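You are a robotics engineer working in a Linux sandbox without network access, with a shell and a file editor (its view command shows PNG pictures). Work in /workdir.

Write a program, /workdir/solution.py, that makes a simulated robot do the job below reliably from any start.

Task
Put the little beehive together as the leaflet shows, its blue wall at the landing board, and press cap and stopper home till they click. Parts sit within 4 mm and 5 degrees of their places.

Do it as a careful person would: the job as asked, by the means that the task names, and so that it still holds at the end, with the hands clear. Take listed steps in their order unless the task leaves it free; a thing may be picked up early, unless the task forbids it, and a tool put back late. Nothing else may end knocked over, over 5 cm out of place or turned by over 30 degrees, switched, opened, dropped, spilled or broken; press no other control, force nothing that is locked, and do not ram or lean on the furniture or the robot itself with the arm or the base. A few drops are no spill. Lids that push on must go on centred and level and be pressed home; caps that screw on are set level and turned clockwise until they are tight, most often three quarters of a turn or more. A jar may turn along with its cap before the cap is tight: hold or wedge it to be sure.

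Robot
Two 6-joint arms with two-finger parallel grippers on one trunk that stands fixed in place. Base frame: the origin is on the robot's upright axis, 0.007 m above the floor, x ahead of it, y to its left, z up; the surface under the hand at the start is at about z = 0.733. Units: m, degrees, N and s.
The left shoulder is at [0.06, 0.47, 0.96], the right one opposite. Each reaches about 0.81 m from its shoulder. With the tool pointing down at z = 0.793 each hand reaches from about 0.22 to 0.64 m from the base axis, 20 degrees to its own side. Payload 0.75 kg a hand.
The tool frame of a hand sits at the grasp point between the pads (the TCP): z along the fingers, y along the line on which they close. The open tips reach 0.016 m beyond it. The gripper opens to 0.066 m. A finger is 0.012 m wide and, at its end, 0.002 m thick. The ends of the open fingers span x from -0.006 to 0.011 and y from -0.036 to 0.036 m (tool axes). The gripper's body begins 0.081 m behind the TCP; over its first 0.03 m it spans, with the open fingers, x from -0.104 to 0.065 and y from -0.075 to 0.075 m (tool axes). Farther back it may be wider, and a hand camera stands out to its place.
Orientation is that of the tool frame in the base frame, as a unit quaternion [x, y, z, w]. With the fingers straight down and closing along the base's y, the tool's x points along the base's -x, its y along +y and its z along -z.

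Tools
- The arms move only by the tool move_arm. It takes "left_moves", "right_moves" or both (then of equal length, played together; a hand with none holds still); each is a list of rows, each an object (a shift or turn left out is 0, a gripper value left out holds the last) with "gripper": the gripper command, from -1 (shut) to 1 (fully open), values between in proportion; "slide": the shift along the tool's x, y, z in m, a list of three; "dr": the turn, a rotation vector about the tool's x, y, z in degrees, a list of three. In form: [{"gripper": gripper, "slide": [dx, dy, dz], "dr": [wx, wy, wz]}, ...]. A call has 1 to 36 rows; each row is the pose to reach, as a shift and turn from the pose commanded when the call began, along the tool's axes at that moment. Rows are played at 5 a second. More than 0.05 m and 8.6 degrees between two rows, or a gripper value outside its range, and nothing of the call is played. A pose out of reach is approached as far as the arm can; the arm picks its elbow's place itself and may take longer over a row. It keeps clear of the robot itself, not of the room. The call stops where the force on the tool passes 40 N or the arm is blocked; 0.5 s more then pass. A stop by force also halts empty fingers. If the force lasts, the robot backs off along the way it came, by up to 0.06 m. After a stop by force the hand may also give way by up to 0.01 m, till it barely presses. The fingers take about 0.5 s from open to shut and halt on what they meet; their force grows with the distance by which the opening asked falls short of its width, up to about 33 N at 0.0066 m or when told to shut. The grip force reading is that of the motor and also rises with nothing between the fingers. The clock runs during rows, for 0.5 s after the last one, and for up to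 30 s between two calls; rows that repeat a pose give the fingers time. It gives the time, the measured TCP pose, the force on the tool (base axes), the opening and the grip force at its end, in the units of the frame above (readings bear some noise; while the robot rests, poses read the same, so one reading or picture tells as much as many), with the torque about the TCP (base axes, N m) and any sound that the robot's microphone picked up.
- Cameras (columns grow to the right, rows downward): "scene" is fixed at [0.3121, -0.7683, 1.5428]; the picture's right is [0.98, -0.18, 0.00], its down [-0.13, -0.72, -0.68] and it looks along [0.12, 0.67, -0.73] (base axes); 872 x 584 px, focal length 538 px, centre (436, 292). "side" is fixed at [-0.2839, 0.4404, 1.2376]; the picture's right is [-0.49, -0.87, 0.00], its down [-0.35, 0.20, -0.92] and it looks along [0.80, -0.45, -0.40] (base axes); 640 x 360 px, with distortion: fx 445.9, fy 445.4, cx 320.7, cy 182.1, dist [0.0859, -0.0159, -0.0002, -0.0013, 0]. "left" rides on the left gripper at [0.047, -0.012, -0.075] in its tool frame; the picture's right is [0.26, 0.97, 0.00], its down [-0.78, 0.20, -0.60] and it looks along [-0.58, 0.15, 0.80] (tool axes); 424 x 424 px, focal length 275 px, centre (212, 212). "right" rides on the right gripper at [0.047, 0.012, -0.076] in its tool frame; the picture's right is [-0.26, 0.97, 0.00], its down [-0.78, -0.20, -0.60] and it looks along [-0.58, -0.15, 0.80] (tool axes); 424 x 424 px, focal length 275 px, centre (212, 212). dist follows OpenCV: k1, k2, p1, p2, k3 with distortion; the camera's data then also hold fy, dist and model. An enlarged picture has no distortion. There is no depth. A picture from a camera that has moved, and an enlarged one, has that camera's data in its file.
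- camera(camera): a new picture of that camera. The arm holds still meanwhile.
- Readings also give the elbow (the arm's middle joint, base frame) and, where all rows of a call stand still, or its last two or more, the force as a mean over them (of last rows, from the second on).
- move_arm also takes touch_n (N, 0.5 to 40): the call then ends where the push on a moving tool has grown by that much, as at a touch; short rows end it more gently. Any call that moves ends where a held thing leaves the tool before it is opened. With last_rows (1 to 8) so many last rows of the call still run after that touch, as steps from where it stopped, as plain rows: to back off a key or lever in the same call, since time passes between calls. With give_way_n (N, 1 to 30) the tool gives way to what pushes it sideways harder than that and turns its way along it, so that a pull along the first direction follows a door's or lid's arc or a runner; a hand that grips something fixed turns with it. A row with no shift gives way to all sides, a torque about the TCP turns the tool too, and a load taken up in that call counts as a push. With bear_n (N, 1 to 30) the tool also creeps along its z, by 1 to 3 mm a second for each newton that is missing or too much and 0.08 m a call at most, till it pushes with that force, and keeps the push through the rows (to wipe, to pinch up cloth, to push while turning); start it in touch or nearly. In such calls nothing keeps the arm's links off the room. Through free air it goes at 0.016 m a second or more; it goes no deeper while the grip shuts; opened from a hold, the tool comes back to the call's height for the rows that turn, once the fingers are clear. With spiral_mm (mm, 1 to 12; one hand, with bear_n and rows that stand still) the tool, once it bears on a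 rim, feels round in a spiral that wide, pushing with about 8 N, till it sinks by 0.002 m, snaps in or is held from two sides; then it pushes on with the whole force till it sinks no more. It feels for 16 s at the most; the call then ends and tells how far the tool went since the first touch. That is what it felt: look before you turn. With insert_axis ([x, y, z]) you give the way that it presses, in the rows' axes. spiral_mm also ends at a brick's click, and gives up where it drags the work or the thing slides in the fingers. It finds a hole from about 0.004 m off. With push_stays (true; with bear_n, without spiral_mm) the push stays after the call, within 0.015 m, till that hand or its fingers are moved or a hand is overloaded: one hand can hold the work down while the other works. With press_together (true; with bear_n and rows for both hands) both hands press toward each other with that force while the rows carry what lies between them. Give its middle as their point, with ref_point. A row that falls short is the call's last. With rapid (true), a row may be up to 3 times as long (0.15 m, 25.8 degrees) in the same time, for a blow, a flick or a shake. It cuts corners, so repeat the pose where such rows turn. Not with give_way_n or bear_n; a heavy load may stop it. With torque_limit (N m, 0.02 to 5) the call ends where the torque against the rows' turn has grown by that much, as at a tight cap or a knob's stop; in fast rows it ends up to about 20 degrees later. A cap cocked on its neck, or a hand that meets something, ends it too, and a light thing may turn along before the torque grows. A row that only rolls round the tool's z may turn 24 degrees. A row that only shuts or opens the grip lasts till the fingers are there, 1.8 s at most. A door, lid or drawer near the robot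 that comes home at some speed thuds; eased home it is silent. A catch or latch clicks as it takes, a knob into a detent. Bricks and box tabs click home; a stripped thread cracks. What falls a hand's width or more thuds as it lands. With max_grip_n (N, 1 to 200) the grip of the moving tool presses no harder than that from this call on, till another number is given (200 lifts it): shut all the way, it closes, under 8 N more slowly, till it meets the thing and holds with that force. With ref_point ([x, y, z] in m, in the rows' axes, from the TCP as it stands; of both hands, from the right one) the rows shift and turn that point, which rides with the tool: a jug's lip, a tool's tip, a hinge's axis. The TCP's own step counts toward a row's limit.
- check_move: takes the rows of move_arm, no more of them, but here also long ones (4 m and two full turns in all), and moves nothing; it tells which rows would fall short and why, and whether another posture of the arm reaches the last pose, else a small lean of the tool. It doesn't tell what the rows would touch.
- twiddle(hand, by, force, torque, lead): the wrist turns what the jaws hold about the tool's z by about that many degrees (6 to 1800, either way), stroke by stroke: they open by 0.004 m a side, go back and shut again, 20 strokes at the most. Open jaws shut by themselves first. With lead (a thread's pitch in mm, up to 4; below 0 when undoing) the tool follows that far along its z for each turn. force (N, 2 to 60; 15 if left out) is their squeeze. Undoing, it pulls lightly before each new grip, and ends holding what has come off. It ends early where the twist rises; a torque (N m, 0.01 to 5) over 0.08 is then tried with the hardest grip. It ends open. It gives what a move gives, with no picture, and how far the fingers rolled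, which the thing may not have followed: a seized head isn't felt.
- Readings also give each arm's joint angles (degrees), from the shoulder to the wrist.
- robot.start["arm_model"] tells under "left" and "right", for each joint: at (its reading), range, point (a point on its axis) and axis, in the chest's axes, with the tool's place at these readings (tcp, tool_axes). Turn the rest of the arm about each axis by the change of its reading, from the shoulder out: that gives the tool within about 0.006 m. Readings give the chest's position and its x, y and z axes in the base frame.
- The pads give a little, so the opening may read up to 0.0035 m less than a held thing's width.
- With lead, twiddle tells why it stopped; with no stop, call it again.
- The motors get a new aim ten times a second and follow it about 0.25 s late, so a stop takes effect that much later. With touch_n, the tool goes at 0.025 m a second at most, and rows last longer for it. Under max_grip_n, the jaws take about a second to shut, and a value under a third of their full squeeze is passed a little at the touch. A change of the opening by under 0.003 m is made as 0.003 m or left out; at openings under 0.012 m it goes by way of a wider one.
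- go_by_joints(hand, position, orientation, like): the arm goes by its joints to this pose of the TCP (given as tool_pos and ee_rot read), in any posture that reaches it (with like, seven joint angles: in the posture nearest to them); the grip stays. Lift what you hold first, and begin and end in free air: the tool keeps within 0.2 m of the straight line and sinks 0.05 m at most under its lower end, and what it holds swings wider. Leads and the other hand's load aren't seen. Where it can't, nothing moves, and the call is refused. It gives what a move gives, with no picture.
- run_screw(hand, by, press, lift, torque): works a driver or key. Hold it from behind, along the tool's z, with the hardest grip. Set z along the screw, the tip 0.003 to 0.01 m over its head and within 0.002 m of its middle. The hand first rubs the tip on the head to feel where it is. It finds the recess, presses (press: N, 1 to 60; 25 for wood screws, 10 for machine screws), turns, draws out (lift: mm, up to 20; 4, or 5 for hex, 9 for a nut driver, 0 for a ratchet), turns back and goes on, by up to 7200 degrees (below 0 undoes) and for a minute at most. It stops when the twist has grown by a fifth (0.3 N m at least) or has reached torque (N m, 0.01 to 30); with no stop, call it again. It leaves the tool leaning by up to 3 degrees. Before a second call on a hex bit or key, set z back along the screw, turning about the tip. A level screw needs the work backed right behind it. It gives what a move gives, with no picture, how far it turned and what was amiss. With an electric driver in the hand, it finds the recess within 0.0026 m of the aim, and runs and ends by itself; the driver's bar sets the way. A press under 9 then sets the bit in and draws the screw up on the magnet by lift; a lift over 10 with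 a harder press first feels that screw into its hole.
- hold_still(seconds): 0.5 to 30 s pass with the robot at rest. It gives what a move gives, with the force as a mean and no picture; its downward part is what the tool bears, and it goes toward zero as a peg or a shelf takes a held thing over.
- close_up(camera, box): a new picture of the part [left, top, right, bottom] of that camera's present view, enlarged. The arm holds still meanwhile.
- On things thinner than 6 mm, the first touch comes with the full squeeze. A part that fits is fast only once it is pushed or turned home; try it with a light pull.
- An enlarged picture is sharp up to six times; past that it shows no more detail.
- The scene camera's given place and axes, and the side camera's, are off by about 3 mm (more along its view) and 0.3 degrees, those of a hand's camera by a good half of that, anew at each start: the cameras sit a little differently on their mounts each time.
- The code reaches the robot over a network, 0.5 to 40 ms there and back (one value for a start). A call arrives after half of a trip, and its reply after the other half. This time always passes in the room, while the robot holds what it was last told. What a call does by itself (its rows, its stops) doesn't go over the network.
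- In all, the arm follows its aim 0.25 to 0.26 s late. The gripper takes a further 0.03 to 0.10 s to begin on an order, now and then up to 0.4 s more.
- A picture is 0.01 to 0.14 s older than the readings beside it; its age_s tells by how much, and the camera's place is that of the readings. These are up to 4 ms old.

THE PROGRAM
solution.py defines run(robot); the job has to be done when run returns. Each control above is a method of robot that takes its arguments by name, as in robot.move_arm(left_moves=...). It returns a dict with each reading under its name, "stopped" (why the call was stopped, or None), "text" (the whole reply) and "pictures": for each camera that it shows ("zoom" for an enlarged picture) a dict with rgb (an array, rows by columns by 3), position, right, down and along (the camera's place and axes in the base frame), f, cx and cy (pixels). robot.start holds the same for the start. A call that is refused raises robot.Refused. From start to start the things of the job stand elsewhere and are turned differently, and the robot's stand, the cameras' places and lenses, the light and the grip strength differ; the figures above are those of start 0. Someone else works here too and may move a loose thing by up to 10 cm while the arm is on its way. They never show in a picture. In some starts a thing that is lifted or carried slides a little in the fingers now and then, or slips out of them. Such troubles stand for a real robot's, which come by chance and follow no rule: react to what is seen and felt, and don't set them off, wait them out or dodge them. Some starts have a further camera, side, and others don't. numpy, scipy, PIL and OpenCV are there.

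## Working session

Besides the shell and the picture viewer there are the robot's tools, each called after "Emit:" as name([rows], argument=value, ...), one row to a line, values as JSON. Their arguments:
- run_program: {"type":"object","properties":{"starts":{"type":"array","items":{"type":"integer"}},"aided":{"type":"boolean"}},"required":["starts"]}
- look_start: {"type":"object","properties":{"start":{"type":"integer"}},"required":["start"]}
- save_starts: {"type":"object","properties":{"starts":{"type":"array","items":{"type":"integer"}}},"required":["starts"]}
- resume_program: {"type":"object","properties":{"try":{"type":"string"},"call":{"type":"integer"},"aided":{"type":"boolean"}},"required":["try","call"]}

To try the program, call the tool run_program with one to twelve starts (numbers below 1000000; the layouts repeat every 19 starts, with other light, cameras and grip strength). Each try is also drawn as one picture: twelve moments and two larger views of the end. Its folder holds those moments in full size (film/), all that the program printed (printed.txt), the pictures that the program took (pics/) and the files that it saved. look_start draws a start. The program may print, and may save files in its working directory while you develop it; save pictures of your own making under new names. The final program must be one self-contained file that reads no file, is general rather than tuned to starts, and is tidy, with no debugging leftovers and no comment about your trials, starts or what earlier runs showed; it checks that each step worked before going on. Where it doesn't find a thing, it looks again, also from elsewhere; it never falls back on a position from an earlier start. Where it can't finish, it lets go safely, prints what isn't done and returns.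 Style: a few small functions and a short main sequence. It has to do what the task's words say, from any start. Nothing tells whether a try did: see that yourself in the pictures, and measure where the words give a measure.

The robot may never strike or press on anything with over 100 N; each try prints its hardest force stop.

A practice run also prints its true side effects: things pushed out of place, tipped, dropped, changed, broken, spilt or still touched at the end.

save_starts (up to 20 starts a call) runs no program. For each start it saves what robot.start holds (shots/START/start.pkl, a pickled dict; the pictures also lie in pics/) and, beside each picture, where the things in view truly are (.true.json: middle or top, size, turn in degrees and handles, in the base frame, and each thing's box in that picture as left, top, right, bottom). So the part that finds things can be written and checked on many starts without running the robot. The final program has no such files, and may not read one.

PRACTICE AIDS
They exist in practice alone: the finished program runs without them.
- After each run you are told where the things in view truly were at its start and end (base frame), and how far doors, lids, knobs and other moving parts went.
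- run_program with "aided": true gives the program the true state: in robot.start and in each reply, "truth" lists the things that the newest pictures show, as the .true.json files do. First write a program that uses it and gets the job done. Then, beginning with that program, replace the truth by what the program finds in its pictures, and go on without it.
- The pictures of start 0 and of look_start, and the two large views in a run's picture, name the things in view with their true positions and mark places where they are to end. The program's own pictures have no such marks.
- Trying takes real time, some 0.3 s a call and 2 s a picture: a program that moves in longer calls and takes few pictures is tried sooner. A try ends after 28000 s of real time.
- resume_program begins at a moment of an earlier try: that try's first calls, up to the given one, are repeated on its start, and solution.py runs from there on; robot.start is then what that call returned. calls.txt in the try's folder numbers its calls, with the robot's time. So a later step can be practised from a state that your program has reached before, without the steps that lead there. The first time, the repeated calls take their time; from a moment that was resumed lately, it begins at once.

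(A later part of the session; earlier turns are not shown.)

```bash
cd /workdir && cat src/e_arm.py src/f_bench.py src/g_ways.py
```

```text
# ---------------------------------------------------------------- one arm

class Friction:
    """A joint rests anywhere in a band about its command; this keeps track of the bands' middles and half widths."""

    HALF = np.array([0.1, 0.8, 0.3, 0.2, 0.2, 0.2]) * DEG
    DRIFT = np.array([[0.08, 0.3, 0.25, 0.15, 0.2, 0.1], [0.01, 0.12, 0.04, 0.02, 0.02, 0.02]]).T * DEG

    def __init__(self):
        self.bands = np.c_[np.zeros(6), self.HALF]
        self.covariance = np.eye(2) * np.c_[np.full(6, DEG), self.HALF / 2][:, None] ** 2

    def lag(self, sense):
        """How far the joints trail their commands, when they turn forward (1), back (-1) or are to rest (0)."""
        return self.bands[:, 0] - sense * self.bands[:, 1]

    def learn(self, sense, lag, went):
        self.covariance += np.eye(2) * self.DRIFT[:, None] ** 2 * (0.02 + np.abs(went[:5]).max() / (30 * DEG))
        stuck = sense * went < 0.06 * DEG
        miss = lag - self.lag(sense) - stuck * sense * self.HALF / 8
        for j in np.nonzero(sense)[0]:
            row = np.array([1, -sense[j]])
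            gain = self.covariance[j] @ row / (row @ self.covariance[j] @ row + (0.08 * DEG) ** 2)
            self.bands[j] += gain * miss[j]
            self.covariance[j] -= np.outer(gain, row @ self.covariance[j]) * (not stuck[j])
        self.bands[:, 1] = np.clip(self.bands[:, 1], 0, 2.5 * self.HALF)


class Arm:
    """Moves one hand to true poses, allowing for joint friction and for the errors of the readings."""

    LOCAL = np.r_[[0.6 * MM] * 3, [0.2 * DEG] * 3] ** 2
    PRIOR = np.r_[np.array([0.5, 0.8, 0.8, 1.5, 1.5, 1.2, 0.4, 0.4, 0.4, 0.4, 0.7, 0.3, 0.3, 0.3, 0.15, 0.15]) * DEG,
                  [6 * MM] * 3, [0.6 * MM] * 3] ** 2

    def __init__(self, robot, side):
        start = robot.start
        self.robot, self.side = robot, side
        self.shoulder = start["chest position"] + np.array(start["arm_model"][side]["point"][1]) @ start["chest axes"]
        self.errors, self.covariance = np.zeros(28), np.diag(np.r_[self.LOCAL, self.PRIOR])
        self.friction = Friction()
        self.held, self.hold = None, None  # the part in the hand, and the tool's pose in that part's frame
        self.note(start)
        self.aim = self.read
        view = View(start["pictures"][side])
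        fit([view], [Body("fingers", OPEN_FINGERS, self.read)], [Play([view], spread(2, 0.2))], limits=(18, 9, 4), spacing=3)
        self.view, self.mount = view, inv(self.read) @ view.T

    @property
    def lens(self):
        self.view.T = self.T @ self.mount
        return self.view

    def note(self, reply):
        self.read = pose(reply[self.side + "_tool_pos"], Rotation.from_quat(reply[self.side + "_ee_rot"]).as_matrix())
        self.q = backward(self.shoulder, self.read)
        self.gap = reply[self.side + "_finger_gap"] / MM
        self.force = np.array(reply[self.side + "_wrist_force"])
        self.T, self.moved = nudged(self.read, self.effects(self.q) @ self.errors), True
        if self.held:
            self.held.T = self.T @ inv(self.hold)

    def effects(self, q):
        """How each kind of error moves the tool: a local one, joint zeros and gains, base and tool."""
        T, J = forward(self.shoulder, q)[0], jacobian(self.shoulder, q)
        lean = np.vstack([np.cross(np.eye(3), T[:3, 3] - self.shoulder).T, np.eye(3)])
        tool = np.kron(np.eye(2), T[:3, :3])
        return np.hstack([np.eye(6), J, J * (q - [0, 0.5, 1.2, 0, 1.2, 0]), lean[:, :2], tool[:, 3:5],
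                          np.eye(6)[:, :3], tool[:, :3]])

    def play(self, riders):
        """The play of the hand's pose, for the views and bodies that ride on it."""
        self.covariance[:6, :6] += np.diag(self.LOCAL) / 2
        A = self.effects(self.q)
        return Play(riders, np.linalg.cholesky(A @ self.covariance @ A.T), self.T[:3, 3])

    def learn(self, play):
        """Takes in where the pictures have put that play."""
        A, before = self.effects(self.q), play.basis @ play.basis.T
        gain = self.covariance @ A.T @ np.linalg.inv(before)
        self.errors += gain @ (offset(self.read, nudged(self.T, play.basis @ play.amount)) - A @ self.errors)
        self.covariance -= gain @ (before - play.doubt) @ gain.T
        self.T, self.moved = nudged(self.read, A @ self.errors), False

    def joints_for(self, T):
        """The joint readings at which the hand truly has this pose."""
        q = backward(self.shoulder, T)
        for _ in range(2):
            q = backward(self.shoulder, nudged(T, -self.effects(q) @ self.errors))
        return q

    def send(self, aims, gap=None):
        """Plays commanded poses and sets the finger gap near their end; gives the text of the replies."""
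        text = ""
        for first in range(0, len(aims), 36):
            chunk = aims[first:first + 36]
            rows = [{"slide": D[:3, 3].tolist(), "dr": (rotvec(D[:3, :3]) / DEG).tolist()} for D in inv(self.aim) @ chunk]
            if gap is not None and first + 36 >= len(aims):
                rows[-3:][0]["gripper"] = float(np.clip(gap / 33 - 1, -1, 1))
            reply = self.robot.move_arm(**{self.side + "_moves": rows})
            self.aim, text = chunk[-1], text + reply["text"]
            self.note(reply)
            if reply["stopped"]:
                self.aim = self.read
                raise Trouble(f"the {self.side} arm stopped: {reply['stopped']}")
        return text

    def follow(self, postures, gap=None, free=True):
        """Goes through joint postures, each joint led by the lag that its friction causes."""
        before, mark, sense, aims = self.q, self.q, np.zeros(6), [self.aim]
        for q in postures:
            moves = np.abs(q - mark) > 0.01 * DEG
            sense, mark = np.where(moves, np.sign(q - mark), sense), np.where(moves, q, mark)
            ordered = np.clip(q - self.friction.lag(sense), LIMITS[0] + DEG, LIMITS[1])
            aims += line(aims[-1], forward(self.shoulder, ordered)[0], 48, 8.3)
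        if apart(*aims[-2:])[0] < 2:  # the motors pass over so small a step unless the hand rolls as well
            aims.insert(-1, aims[-1] @ turn("z", -0.55 * (sense[5] or 1)))
        text = self.send(np.array(aims[1:]), gap)
        keep = np.exp(-np.abs(self.q - before).max() / (40 * DEG))
        self.errors[:6] *= keep
        self.covariance[:6] *= keep
        self.covariance[:, :6] *= keep
        self.covariance[:6, :6] += np.diag(self.LOCAL) * (1 - keep ** 2)
        if free:
            self.friction.learn(sense, self.q - ordered, self.q - before)
        return text

    def glide(self, T, step=15, gap=None, free=True):
        """Moves in a straight line, by so many millimetres a row."""
        return self.follow([self.joints_for(P) for P in line(self.T, T, step, 5)], gap, free)

    def settle(self, T, points, slack, tries=6, free=True):
        """Creeps up on a pose till these points of the tool frame lie within the slack (mm, base axes)."""
        slack, goal = np.broadcast_to(slack, 3) * MM, apply(T, points)
        for attempt in range(tries + 1):
            now = apply(self.T, points)
            miss = (goal - now) / slack
            if np.linalg.norm(miss, axis=1).max() < 1 + 0.08 * attempt or attempt == tries:
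                break
            J = jacobian(self.shoulder, self.q)
            rows = np.vstack([(J[:3] + np.cross(J[3:].T, p - self.T[:3, 3]).T) / slack[:, None] for p in now])
            rows = np.vstack([rows / np.sqrt(len(now)), J[3:] / (0.6 * DEG)])
            want = np.r_[miss.ravel() / np.sqrt(len(now)), offset(self.T, T)[3:] / (0.6 * DEG)]
            self.follow([self.q + self.fewest_joints(rows, want)], free=free)
        return np.linalg.norm(miss, axis=1).max()

    def fewest_joints(self, rows, want):
        """The joint step that best meets rows @ step = want, given that each joint that moves scatters."""
        best, scatter = (np.inf, None), (rows ** 2).sum(0) * (0.05 * DEG) ** 2
        for used in map(np.array, list(itertools.product((False, True), repeat=6))[1:]):
            A, step = rows[:, used], np.zeros(6)
            step[used] = np.linalg.solve(A.T @ A + np.eye(used.sum()) / (6 * DEG) ** 2, A.T @ want)
            cost = ((rows @ step - want) ** 2).sum() + scatter[used].sum()
            best = min(best, (cost, step), key=lambda option: option[0])
        return best[1]

    def grip(self, gap):
        self.send(np.array([self.aim] * 2), gap)

    def bodies(self):
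        """The arm as solids that hide things from the cameras."""
        _, elbow, wrist = forward(self.shoulder, self.q)
        waist = about("z", self.q[0])
        return [*(Body("finger", FINGERS[s], self.T @ shift(y=s * self.gap / 2)) for s in (-1, 1)),
                Body("palm", PALM, self.T),
                Body("forearm", LINK, pose(elbow, waist @ about("y", self.q[1] + self.q[2]))),
                Body("upper arm", LINK, pose(self.shoulder, waist @ about("y", self.q[1] + CRANK)))]

    def balls(self, postures=None, gap=None):
        """Balls that cover the arm and its load."""
        hand = hand_balls(self.gap if gap is None else gap)
        if self.held:
            hand = np.vstack([hand, placed(inv(self.hold), self.held.shape.balls)])
        return arm_balls(self.shoulder, backward(self.shoulder, self.T[None]) if postures is None else postures, hand)
# ---------------------------------------------------------------- what stands where

TRUNK = Body("trunk", Shape([box((-220, 185), 625, (700, 835), "robot")]), np.eye(4))
TABLE = Shape([box((0, 1200), 1200, (-150, 0), "mat")])

CELL = 4 * MM
GROUND = np.moveaxis(np.mgrid[0:300, -250:250, 0:1][..., 0], 0, -1) * CELL


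def cells(points):
    """The rows and columns of points on the map of the table."""
    index = np.rint((points[..., :2] - GROUND[0, 0, :2]) / CELL).astype(np.int32)
    return tuple(np.moveaxis(np.clip(index, 0, np.array(GROUND.shape[:2], np.int32) - 1), -1, 0))


def footprint(shape, poses):
    """A map of what the shape covers at any of these poses."""
    covered = np.zeros(GROUND.shape[:2], np.uint8)
    for T in poses:
        cv2.fillConvexPoly(covered, cv2.convexHull(np.column_stack(cells(apply(T, shape.corners))[::-1])), 1)
    return covered > 0


def distances(covered):
    """A map of the distance to the covered cells in millimetres, negative within them."""
    away = lambda area: cv2.distanceTransform(np.uint8(~area), cv2.DIST_L2, 5) * CELL / MM
    return away(covered) - away(~covered)


def astray(support):
    """Whether pictures that should show a body fail to."""
    share, count = support
    return count > 30 and share < 0.09


class Bench:
    """The robot, its cameras and all that is known of the things on the table."""

    def __init__(self, robot):
        self.robot, self.side = robot, "scene"
        self.arms = [Arm(robot, "left"), Arm(robot, "right")]
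        self.lens = View(robot.start["pictures"]["scene"])
        self.table = Body("table", TABLE, shift(z=742))
        self.bodies, self.lost = [], []
        self.mat = np.zeros(GROUND.shape[:2], bool)

    def named(self, name):
        return [body for body in self.bodies if body.name == name]

    def other(self, arm):
        return self.arms[arm is self.arms[0]]

    def resting(self, *left_out):
        return [body for body in self.bodies if body.base not in self.arms and body not in left_out]

    def obstacles(self, *left_out):
        return [TRUNK, self.table, *self.resting(*left_out)]

    def group(self, base):
        return [base, *(body for body in self.bodies if body.base is base)]

    def lose(self, body):
        """Forgets where a body is, with all that it bears."""
        body.base = None
        self.lost.append(self.group(body))
        self.bodies = [other for other in self.bodies if other not in self.lost[-1]]

    def shoot(self, owner, points=None):
        """A new picture by an arm's camera or by the fixed one, enlarged to the points if any are given."""
        lens = owner.lens
        if points is None:
            return View(self.robot.camera(camera=owner.side)["pictures"][owner.side], lens.T)
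        pixels = np.clip(lens.project(points)[0], 0, lens.size)
        half = lens.size / 2 * np.clip(((np.ptp(pixels, axis=0) + 30) / lens.size).max(), 0.17, 0.95)
        middle = np.clip((pixels.min(0) + pixels.max(0)) / 2, half, lens.size - half)
        frame = [int(round(v)) for v in (*(middle - half), *(middle + half))]
        return View(self.robot.close_up(camera=owner.side, box=frame)["pictures"]["zoom"], lens.T)

    def leeway(self, body, scale=1.0):
        """The play of a body on what bears it."""
        if body.base in self.arms:
            hand = body.base.T
            return Play([body], spread((2, 0.7, 2), (3, 3, 1), hand) * scale, apply(hand, PINCH * MM))
        if body.base:
            return Play([body], spread(0.7, 0.7) * scale)
        if body.T[2, 2] < 0.99:
            return Play([body], spread((2, 2, 1), 2) * scale, body.middle)
        return Play(self.group(body), spread((1.2, 1.2, 0.4), (0, 0, 0.06 / body.shape.radius)) * scale)

    def limbs(self):
        return [limb for arm in self.arms for limb in arm.bodies()]

    def glance(self, owner):
        """A wide view, its camera set right by the known things in it."""
        view = self.shoot(owner)
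        if owner is not self:
            play = owner.play([view, *self.group(owner)[1:]])
            fit([view], self.resting(), [play], self.limbs(), (70, 36, 14, 6))
            owner.learn(play)
        return view

    def chart(self, view):
        """Notes where a view shows the bare mat."""
        pixels, depth = view.project(GROUND + self.table.T[:3, 3])
        bare = (view.paints(pixels)[..., 0] > 0.3) & view.shows(pixels) & (depth > 0.1)
        self.mat |= cv2.medianBlur(np.uint8(bare), 7) > 0

    def cameras_on(self, points):
        """The cameras that have a free sight of some of these points."""
        points = np.vstack([points, (points + points.mean(0)) / 2, points.mean(0)])
        for owner in (*self.arms, self):
            pixels, depth = owner.lens.project(points)
            if (owner.lens.shows(pixels) & (depth < trace(owner.lens, pixels, self.limbs())[0])).mean() > 0.15:
                yield owner

    def look(self, part, points=None, scale=1.0):
        """Sets hands and bodies right by new pictures, enlarged on the part or the points; gives their support."""
        points = apply(part.T, part.shape.corners) if points is None else points
        limbs = {arm: arm.bodies() for arm in self.arms}
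        robot = sum(limbs.values(), [])
        hidden = lambda shown: robot + [body for body in self.bodies if body not in shown]
        views, plays, still = [], {}, self.resting()
        for owner in self.cameras_on(points):
            new = [self.shoot(owner, points)]
            if owner is self:
                plays[owner] = Play(new, spread(2, 0.15), points.mean(0))
            else:
                new = [self.shoot(owner)] + new if owner.moved else new
                plays[owner] = owner.play(new + limbs[owner] + self.group(owner)[1:])
            fit(new[:1], still, [plays[owner]], hidden(still), (16, 6))
            views += new
        if not views:
            return {body: (0.0, 0) for body in self.bodies}
        grounds = {body: self.leeway(body) for body in still if not body.base and body is not part}
        fit(views, still, list(grounds.values()), hidden(still), (8,), 9)
        own = self.leeway(part, scale)
        fit(views, own.members, [own], hidden(own.members), (int(40 * scale), 30, 12))
        support = fit(views, self.bodies, [own, *plays.values(), *grounds.values()], robot, (8, 5))
        for arm in self.arms:
            if arm in plays:
                arm.learn(plays[arm])
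            if arm.held:
                arm.hold = inv(arm.held.T) @ arm.T
        return support
# ---------------------------------------------------------------- ways through free air

def joint_way(arm, start, end):
    """Postures from one to another, a row apart, easing in and out."""
    T = forward(arm.shoulder, np.linspace(start, end, 7))[0]
    rows = int(6 * max(max(mm / 28, degrees / 5.5) for mm, degrees in map(apart, T, T[1:]))) + 2
    share = np.cumsum(np.minimum(np.minimum(np.arange(rows), np.arange(rows)[::-1]) + 1, 3))
    return start + np.outer(share / share[-1], end - start)


def clearance(bench, arm, postures, gap=None, left_out=()):
    """The room that an arm and its load have at each posture."""
    balls = arm.balls(postures, gap)
    return np.minimum(room(balls, bench.obstacles(*left_out)), room_between(balls, bench.other(arm).balls()))


def detours():
    """Ways to leave a tool pose: up or back at first, then at random."""
    for up, back in ((0, 0), (50, 0), (0, 60), (120, 0), (80, 80), (-60, 0)):
        yield 0, lambda T: shift(z=up) @ T @ shift(z=-back)
    random = np.random.default_rng(0)
    for _ in range(250):
        twist = spread(45, 14) @ random.normal(size=6) * random.uniform(0.2, 1.5)
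        yield random.random(), lambda T: shift(z=25) @ nudged(T, twist) @ shift(z=-15)


def free_way(arm, start, end, clear):
    """Postures that link two others by clear stretches, grown from both ends."""
    outs, ins = [[start]], [[end]]
    for share, leave in detours():
        for ways, opposite in ((outs, ins), (ins, outs)):
            way = ways[int(share * len(ways))]
            q = backward(arm.shoulder, leave(forward(arm.shoulder, way[-1])[0]))
            if not np.allclose(q, way[-1]):
                if not (np.isfinite(strain(q)) and clear(way[-1], q)):
                    continue
                ways.append(way := [*way, q])
            for rest in sorted(opposite, key=lambda other: np.abs(other[-1] - q).sum())[:4]:
                if clear(q, rest[-1]):
                    whole = way + rest[::-1] if ways is outs else rest + way[::-1]
                    for k in range(len(whole) - 2, 0, -1):
                        if clear(whole[k - 1], whole[k + 1]):
                            del whole[k]
                    return whole[1:]
    raise Trouble(f"the {arm.side} arm has no free way")


def travel(bench, arm, T, gap=None):
    """Takes a hand to a pose by a way that keeps clear of everything."""
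    start, end = backward(arm.shoulder, np.array([arm.T, T]))
    at_ends = np.r_[clearance(bench, arm, start[None]), clearance(bench, arm, end[None])]

    def clear(a, b):
        postures = np.linspace(a, b, 2 * len(joint_way(arm, a, b)))
        gone = np.linalg.norm(forward(arm.shoulder, postures)[0][:, None, :3, 3] - [arm.T[:3, 3], T[:3, 3]], axis=2)
        return (clearance(bench, arm, postures) > np.minimum((at_ends - 3 * MM + 0.06 * gone).min(1), 22 * MM)).all()

    stations = [arm.q, *(arm.joints_for(forward(arm.shoulder, q)[0]) for q in free_way(arm, start, end, clear))]
    arm.follow(np.vstack([joint_way(arm, a, b) for a, b in zip(stations, stations[1:])]), gap)


def park(bench, arm):
    """Folds an arm out of the way, its camera facing the middle of the table."""
    posture = np.array([-66 * np.sign(arm.shoulder[1]), -25, 115, 0, 72, 0]) * DEG
    if np.abs(arm.q - posture).max() > 10 * DEG:
        travel(bench, arm, forward(arm.shoulder, posture)[0])
```

```bash
cd /workdir && cat src/h_finding.py src/i_grasps.py
```

```text
# ---------------------------------------------------------------- finding things

def lying(shape):
    """The attitudes in which a shape can rest on a table, each with its middle over the origin."""
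    hull, found = Solid(shape.corners / MM, "mat"), []
    for *normal, distance in hull.planes:
        T = pose((0, 0, -distance), Rotation.align_vectors([-UP], [normal])[0].as_matrix())
        T = pose(-apply(T, shape.middle) * [1, 1, 0]) @ T
        corners = apply(T, hull.corners)
        foot = cv2.convexHull(np.float32(corners[corners[:, 2] < 0.05 * MM, :2] / MM))
        steadiness = cv2.pointPolygonTest(foot, (0, 0), True) * MM / apply(T, shape.middle)[2]
        found.append((steadiness, T))
    kept = []
    for steadiness, T in sorted(found, key=lambda item: -item[0]):
        if steadiness > 0.03 and all(T[2, :3] @ other[2, :3] < 0.6 for other in kept):
            kept.append(T)
    return kept


def merged(bodies):
    """One shape for a group of bodies, in the frame of the first."""
    return Shape([Solid(apply(inv(bodies[0].T) @ body.T, solid.corners) / MM, solid.paint)
                  for body in bodies for solid in body.shape.solids])


def unexplained(view, pixels, known):
    """The paints at a grid of pixels, and which of them show a known body or lie beyond the picture."""
    paints = view.paints(pixels)
    _, owner, paint, _ = trace(view, pixels.reshape(-1, 2), known)
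    fits = paints.reshape(len(paint), -1)[np.arange(len(paint)), paint] > 0.2
    return paints, (fits & (owner >= 0)).reshape(pixels.shape[:2]) | ~view.shows(pixels)


def guesses(view, shape, attitudes, level, known, count=5):
    """Poses on the table at which the colours in a view suit the shape, with their scores."""
    height = level + np.mean([apply(T, shape.middle)[2] for T in attitudes])
    pitch = min(shape.radius / 4, 12 * MM)
    ground = np.moveaxis(np.mgrid[0.15:1.0:pitch, -0.95:0.95:pitch, height:height + 1:2][..., 0], 0, -1)
    pixels, depth = view.project(ground)
    paints, taken = unexplained(view, pixels, known)
    paints[taken] = 0
    sizes = np.zeros(len(PAINTS))
    for solid, (_, half) in zip(shape.solids, shape.blocks):
        sizes[PAINTS.index(solid.paint)] += np.sort(half)[1:].prod()
    blur = lambda image, k: cv2.GaussianBlur(image, (0, 0), k * shape.radius / pitch)
    presence = np.exp(np.log(blur(paints, 0.4) + 0.01) @ sizes / sizes.sum()) * np.minimum(blur(paints[..., 0], 1), 0.25)
    found = []
    for _ in range(count):
        cell = np.unravel_index(presence.argmax(), presence.shape)
        if presence[cell] < 0.005:
            break
        presence[np.linalg.norm(ground - ground[cell], axis=2) < shape.radius * 0.9] = 0
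        lattice = pixels[cell] + np.mgrid[-24:25, -24:25].T * view.f * shape.radius / depth[cell] / 13
        patch, taken = unexplained(view, lattice, known)
        patch[..., 0] = 0.6 * patch[..., 0] + 0.4 * (1 - patch[..., sizes.argmax()])
        patch[taken] = [0.7] + [0.25] * (len(PAINTS) - 1)
        for attitude, yaw in itertools.product(attitudes, range(0, 360, 15 if shape.radius > 0.03 else 90)):
            T = pose((*ground[cell][:2], level)) @ turn("z", yaw) @ attitude
            _, owner, paint, _ = trace(view, lattice[9:-9, 9:-9].reshape(-1, 2), [Body("guess", shape, T)])
            inside, paint = np.float32(owner == 0).reshape(31, 31), paint.reshape(31, 31)
            ring = cv2.dilate(inside, np.ones((5, 5))) - inside
            weight = inside / (inside.sum() + 1) * 0.6 + ring / (ring.sum() + 1) * 0.4
            scores = sum(cv2.matchTemplate(patch[..., k], weight * (paint == k), cv2.TM_CCORR) for k in np.unique(paint))
            ray = view.rays(lattice[15:, 15:][np.unravel_index(scores.argmax(), scores.shape)])
            spot = view.T[:3, 3] + ray * (height - view.T[2, 3]) / ray[2]
            found.append((scores.max(), pose(spot - ground[cell]) @ T))
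    return found


def agreement(view, bodies, others):
    """How well the colours agree where the bodies should show, and the share of them that shows."""
    corners = view.project(np.vstack([apply(body.T, body.shape.corners) for body in bodies]))[0]
    lattice = corners.min(0) + np.mgrid[0:1:32j, 0:1:32j].T * np.ptp(corners, axis=0)
    pixels = lattice.reshape(-1, 2)
    depth, owner, paint, _ = trace(view, pixels, bodies)
    shown = (owner >= 0) & view.shows(pixels) & (depth < trace(view, pixels, others)[0] + 2 * MM)
    fits = view.paints(lattice).reshape(len(pixels), -1)[shown, paint[shown]]
    return np.minimum(fits * 3, 1).sum() / (shown.sum() + 3), shown.sum() / max((owner >= 0).sum(), 1)


def find(bench, owner, view, group, attitudes):
    """Searches a camera's view for a group of bodies and moves them where they fit best; gives the merit."""
    base, level = group[0], bench.table.T[2, 3]
    known = bench.bodies + bench.limbs()
    shape, seats = merged(group), [inv(base.T) @ body.T for body in group]
    ranked = sorted(guesses(view, shape, attitudes, level, known), key=lambda guess: -guess[0])
    tried, zooms, best = [], [], (0.0, None)
    for score, T in ranked:
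        if len(tried) == 8 or score < max(0.42, ranked[0][0] - 0.15):
            break
        if any(apart(T, other)[0] < 25 and apart(T, other)[1] < 20 for other in tried):
            continue
        tried.append(T)
        middle = apply(T, shape.middle)
        zoom = next((z for spot, z in zooms if np.linalg.norm(spot - middle) < 0.4 * shape.radius), None)
        if zoom is None:
            zoom = bench.shoot(owner, middle + 1.3 * shape.radius * np.vstack([np.eye(3), -np.eye(3)]) @ view.T[:3, :3].T)
            zooms.append((middle, zoom))
        trial = [Body(body.name, body.shape, T @ seat) for body, seat in zip(group, seats)]
        tilt = 0 if T[2, 2] > 0.999 else 4
        play = Play(trial, spread((7, 7, 3), (tilt, tilt, 6)), middle)
        fit([view], trial, [play], known, (12, 9), 3)
        support = fit([zoom], trial, [play], known, (20, 9, 5)).values()
        colour, shown = agreement(zoom, trial, known)
        merit = colour ** 2 * sum(share * n for share, n in support) / (sum(n for _, n in support) + 5) * min(1, shown / 0.5)
        best = max(best, (merit, trial[0].T), key=lambda option: option[0])
    if best[0] > 0:
        for body, seat in zip(group, seats):
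            body.T = best[1] @ seat
    return best[0]


def attitudes_of(name):
    """How a thing may stand, lie or lean when it is laid out."""
    shape = SHAPES[name]
    upright = pose(-shape.middle * [1, 1, 0])
    if "slide" not in name:
        return [upright]
    return [*lying(shape)[:2], shift(z=19) @ turn("x", 53) @ pose(-shape.middle), shift(z=6) @ upright]


def level_table(bench):
    """Puts all that is known on one level table, and sets the fixed camera's lean by it."""
    grounds = [body for body in bench.bodies if not body.base]
    level = np.median([body.T[2, 3] for body in grounds])
    for ground in grounds:
        ray = ground.middle - bench.lens.T[:3, 3]
        along = pose(ray * (level - ground.T[2, 3]) / ray[2])
        for body in bench.group(ground):
            body.T = along @ body.T
    views = [bench.shoot(bench, apply(ground.T, merged(bench.group(ground)).corners)) for ground in grounds]
    plays = [Play(bench.group(ground), spread((3, 3, 0), (0, 0, 0.5))) for ground in grounds]
    plays += [Play(bench.bodies, spread((0, 0, 3), 0)), Play([bench.lens, *views], spread(0, (0.25, 0.25, 0)))]
    fit(views, bench.bodies, plays, bench.limbs(), (8, 8, 5))
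    bench.table.T = pose(grounds[0].T[:3, 3] * UP)


def outlooks(bench):
    """The cameras in turn, those on the hands from several places high over the table."""
    for arm in bench.arms:
        park(bench, arm)
    yield bench
    for arm in bench.arms[::-1]:
        inward = -np.sign(arm.shoulder[1])
        for waist, pitch, elbow, bend, roll in ((30, -5, 90, 95, 0), (50, 15, 65, 115, 35), (10, 22, 55, 105, -80)):
            travel(bench, arm, forward(arm.shoulder, np.array([inward * waist, pitch, elbow, 0, bend, inward * roll]) * DEG)[0])
            yield arm
        park(bench, arm)


def search(bench, owner):
    """Looks for the lost things with one camera."""
    view = bench.glance(owner)
    bench.chart(view)
    for group in list(bench.lost):
        if find(bench, owner, view, group, attitudes_of(group[0].name)) > 0.14:
            bench.bodies += group
            bench.lost.remove(group)


def take_stock(bench):
    """Checks that things are where they are thought to be, and searches for those that are not."""
    for owner in outlooks(bench):
        if owner is bench:
            support = bench.look(bench.resting()[0], around([body.middle for body in bench.resting()], 50))
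            for body in bench.resting():
                if body in bench.bodies and support[body][0] < 0.2 and astray(bench.look(body, scale=3)[body]):
                    bench.lose(body)
        search(bench, owner)
        if not bench.lost:
            break


def survey(bench):
    """Finds everything on the table."""
    for name in ("floor", "roof", "crown board", "wall rack", "frame rack", "feeder", "holder",
                 "yellow slide", "green slide", "cage", "stopper", "cap"):
        ground = Body(name, SHAPES[name], np.eye(4))
        bench.lost.append([ground, *(Body(kind, SHAPES[kind], seat, ground) for kind, seat in STOCK.get(name, ()))])
    for owner in outlooks(bench):
        search(bench, owner)
# ---------------------------------------------------------------- choosing grasps

LIFT, HOVER = 24, 12
HAND_OVER_COST = 3.0
CLOSING = {"x": [turn("z", 90)], "y": [np.eye(4)], "z": [turn("x", 90)], "round": [turn("z", a) for a in range(0, 180, 30)]}


class Grasps:
    """All the ways to pinch a shape: tool poses in its frame, with the widths between the fingers."""

    def __init__(self, shape, pinches):
        options = [(shift(*point) @ axes, turn("y", tilt) @ turn("z", flip) @ shift(*-PINCH), width)
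                   for axis, width, points in pinches for point in points for axes in CLOSING[axis]
                   for tilt in range(0, 360, 15) for flip in (0, 180) if axis != "round" or 90 <= tilt <= 270]
        at, tool, width = map(np.array, zip(*options))
        free = room(placed(at @ tool, np.array([hand_balls(w + 4) for w in width])), [Body("", shape, np.eye(4))]) > 0.4 * MM
        self.at, self.tool, self.width = at[free], tool[free], width[free]
        self.T = self.at @ self.tool

    def askew(self, degrees):
        """The same grasps with the fingers leaning against the faces that they pinch."""
        return self.at @ turn("x", degrees) @ self.tool

    def beside(self, hold, width):
        """The cost of each grasp as a second one, while another hand has this hold."""
        coarse = np.r_[0, 1, 5, 8, 11, 13:22, 22, 23, 27, 30, 33, 35:len(hand_balls(0))]
        if not hasattr(self, "balls"):
            self.balls = placed(self.T, np.array([hand_balls(w + 12)[coarse] for w in self.width])).astype(np.float32)
        gap = room_between(placed(hold, hand_balls(width + 12)[coarse]).astype(np.float32), self.balls) / MM
        facing = np.maximum(-self.T[:, :3, 2] @ hold[:3, 2], 0)
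        return np.where(gap > 6, (np.maximum(18 - gap, 0) / 9) ** 2 + 2 * facing ** 2, np.inf)

    def pairs(self):
        return np.array([self.beside(T, width) for T, width in zip(self.T, self.width)])


@functools.cache
def grasps_of(name):
    return Grasps(SHAPES[name], PINCHES[name])


def twist_cost(part, holds, tools):
    """How hard its weight twists a part between the fingers."""
    lever = (np.linalg.inv(holds) @ np.r_[part.shape.middle, 1])[..., :3] - PINCH * MM
    torque = np.cross(lever, tools[..., 2, :3]) * HEFT.get(part.name, 0.15)
    return ((torque / [0.12, 0.05, 0.12]) ** 2).sum(-1)


def nearness_cost(balls, bodies):
    """The cost of each set of balls for coming near the bodies."""
    spare = room(balls * [1, 1, 1, 1.1], bodies, 8 * MM) / MM
    return np.where(spare > -1.5, ((8 - spare) / 4.5) ** 2, np.inf)


def tightness(bench, arm, part, tools, gaps):
    """The cost of stacks of tool poses (way point, grasp): for strain, and for coming near other things."""
    q = backward(arm.shoulder, tools)
    cost = strain(q).max(0) + np.where(np.ptp(q, axis=0).max(1) < 80 * DEG, 0, np.inf)
    k = np.nonzero(np.isfinite(cost))[0]
    if len(k):
        hands = np.array([hand_balls(gap) for gap in gaps[k]])
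        balls = np.array([arm_balls(arm.shoulder, postures[k], hands) for postures in q])
        cost[k] += nearness_cost(balls, bench.obstacles(part)).max(0)
    return cost


def leans(part):
    """By how much the fingers may lean against the faces that they pinch, each with its cost."""
    most = 30 if "wall" in part.name or part.name == "roof" else 10
    return [(degrees, (degrees / 8) ** 2) for degrees in sorted(range(-most, most + 1, 5), key=abs)]


def pick_costs(bench, arm, part, lift=LIFT):
    """For each grasp the cost of taking the part with it, and by how much the fingers have to lean."""
    grasps = grasps_of(part.name)
    cost, lean = np.full(len(grasps.T), np.inf), np.zeros(len(grasps.T))
    for degrees, price in leans(part):
        k = np.nonzero(cost > price + 2)[0]
        tools = part.T @ grasps.askew(degrees)[k]
        way = np.array([tools, tools @ shift(z=-20), tools @ shift(z=-50), shift(z=lift) @ tools])
        new = tightness(bench, arm, part, way, grasps.width[k] + 8 + abs(degrees) / 2) + price
        new += twist_cost(part, grasps.T[k], tools) * (lift > 0) + 0.5 * (1 + tools[:, 2, 2])
        lean[k], cost[k] = np.where(new < cost[k], degrees, lean[k]), np.minimum(new, cost[k])
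    return cost, lean


def slant_cost(part, holds, seat):
    """How ill these holds suit pushing the part straight down into its seat."""
    tools = seat @ holds
    aside = (tools @ np.r_[PINCH * MM, 1])[:, :2] - apply(seat, part.shape.middle)[:2]
    return 6 * (1 + tools[:, 2, 2]) + (aside ** 2).sum(1) / (25 * MM) ** 2 + twist_cost(part, holds, tools)


def place_costs(bench, arm, part, place, holds, widths):
    """For each hold the cost of setting the part in its place, and the best of the place's equal seats."""
    costs = []
    for seat in place.poses():
        tools = shift(z=place.drop) @ seat @ holds
        cost = slant_cost(part, holds, seat) * (1 if place.base else 0.2)
        k = np.nonzero(cost < 12)[0]
        rise = place.entry - place.drop
        way = np.array([tools, tools @ shift(z=-30), shift(z=rise / 2) @ tools, shift(z=rise + HOVER) @ tools])
        cost[cost >= 12] = np.inf
        cost[k] += tightness(bench, arm, part, way[:, k], widths[k] + 5)
        costs.append(cost)
    return np.min(costs, 0), np.argmin(costs, 0)


def onward_costs(bench, part, place, hand_overs):
    """For each arm and grasp the cost of getting the part to its place with at most so many hand-overs."""
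    grasps = grasps_of(part.name)
    direct = {arm: place_costs(bench, arm, part, place, grasps.T, grasps.width)[0] for arm in bench.arms}
    costs = direct
    for _ in range(hand_overs):
        costs = {arm: np.minimum(direct[arm], HAND_OVER_COST + (grasps.pairs + costs[bench.other(arm)]).min(1))
                 for arm in bench.arms}
    return costs


@functools.cache
def meeting_poses():
    """Poses of a tool between the shoulders, high over the table."""
    return np.array([pose(position) @ turn("z", yaw) @ turn("y", 180 - tilt) @ turn("z", roll - yaw)
                     for position in grid((0.3, 0.42), (-0.1, 0, 0.1), (1.0, 1.1)) for tilt in (0, 22, 45, 68, 90)
                     for yaw in range(0, 360, 30 if tilt else 360) for roll in range(0, 360, 30)])


def plan_meeting(bench, giver, onward):
    """The taker's best grasp for a hand-over, with the pose at which the giver holds the part out."""
    part, taker = giver.held, bench.other(giver)
    grasps, best = grasps_of(part.name), (np.inf, None, None)
    giving = strain(backward(giver.shoulder, meeting_poses())) + twist_cost(part, giver.hold, meeting_poses())
    tools, giving = meeting_poses()[giving < 6], giving[giving < 6]
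    costs = grasps.beside(giver.hold, giver.gap) + onward
    for k in np.argsort(costs)[:40]:
        if costs[k] + 0.5 >= best[0]:
            break
        takes = tools @ inv(giver.hold) @ grasps.T[k]
        q = backward(taker.shoulder, np.array([takes, takes @ shift(z=-55)]))
        total = costs[k] + giving + strain(q).max(0) + twist_cost(part, grasps.T[k], takes)
        total += 0.3 * strain(backward(giver.shoulder, tools @ shift(z=-45))) + 99 * (np.ptp(q, axis=0).max(1) > 1)
        few = np.argsort(total)[:12]
        a = giver.balls(backward(giver.shoulder, tools[few]))
        b = taker.balls(q[0, few], grasps.width[k])
        free = (room(np.hstack([a, b]), bench.obstacles()) > 0.03) & (room_between(a[:, -12:], b[:, -12:]) > 0.03)
        for j in few[free][:1]:
            best = min(best, (total[j], k, tools[j]), key=lambda option: option[0])
    if best[0] > 90:
        raise Trouble(f"the {part.name} cannot be passed to the other hand")
    return best[1:]


class Place:
    """Where a part goes: one of several equal seats, on the hive's floor or on the table.

    Heights over the seat (mm): at entry the part reaches the hive, at mouth the fit gets close, at drop it is let go.
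    """

    def __init__(self, name, seats, entry, mouth=0, drop=0):
        self.name, self.seats, self.entry, self.mouth, self.drop, self.base = name, seats, entry, mouth, drop, None
        corners = SHAPES[name].corners
        self.feet = corners[np.abs(corners[:, 2] / MM - (76.4 if name in ("feeder", "frame") else 0)) < 1]

    def poses(self):
        return [seat if self.base is None else self.base.T @ seat for seat in self.seats]


def ways(count, seat):
    return [seat @ turn("z", 360 * k / count) for k in range(count)]


FRONT, BACK = shift(0, -63, 30), shift(0, 63, 30) @ turn("z", 180)
LEAFLET = [
    Place("white wall", [BACK], 105, 105), Place("blue wall", [FRONT], 105, 105),
    *(Place("end wall", ways(2, shift(x, 0, 30) @ turn("z", 90)), 105, 105) for x in (-101, 101)),
    Place("yellow slide", [FRONT @ shift(y=-5.5)], 48, 48, drop=28),
    Place("green slide", [BACK @ shift(y=-5.5)], 55, 55, drop=35),
    Place("feeder", ways(2, shift(70, 0, 40.4)), 95, 18.6),
    Place("slab", ways(2, shift(70, 0, 43.4)), 82, 82, drop=18),
    *(Place("frame", ways(2, shift(x, 0, 40.4)), 95, 18.6) for x in (-70, 35, -35, 0)),
    Place("crown board", [shift(0, 0, 125.4)], 10, 10),
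    Place("cage", ways(12, shift(-17.5, 0, 78.6)), 52, 52),
    Place("stopper", ways(12, shift(70, 0, 125.4)), 4.7, 4.7),
    Place("cap", ways(12, shift(-17.5, 0, 141)), 8, 8),
    Place("roof", ways(2, shift(0, 0, 121)), 34, 14),
]
```

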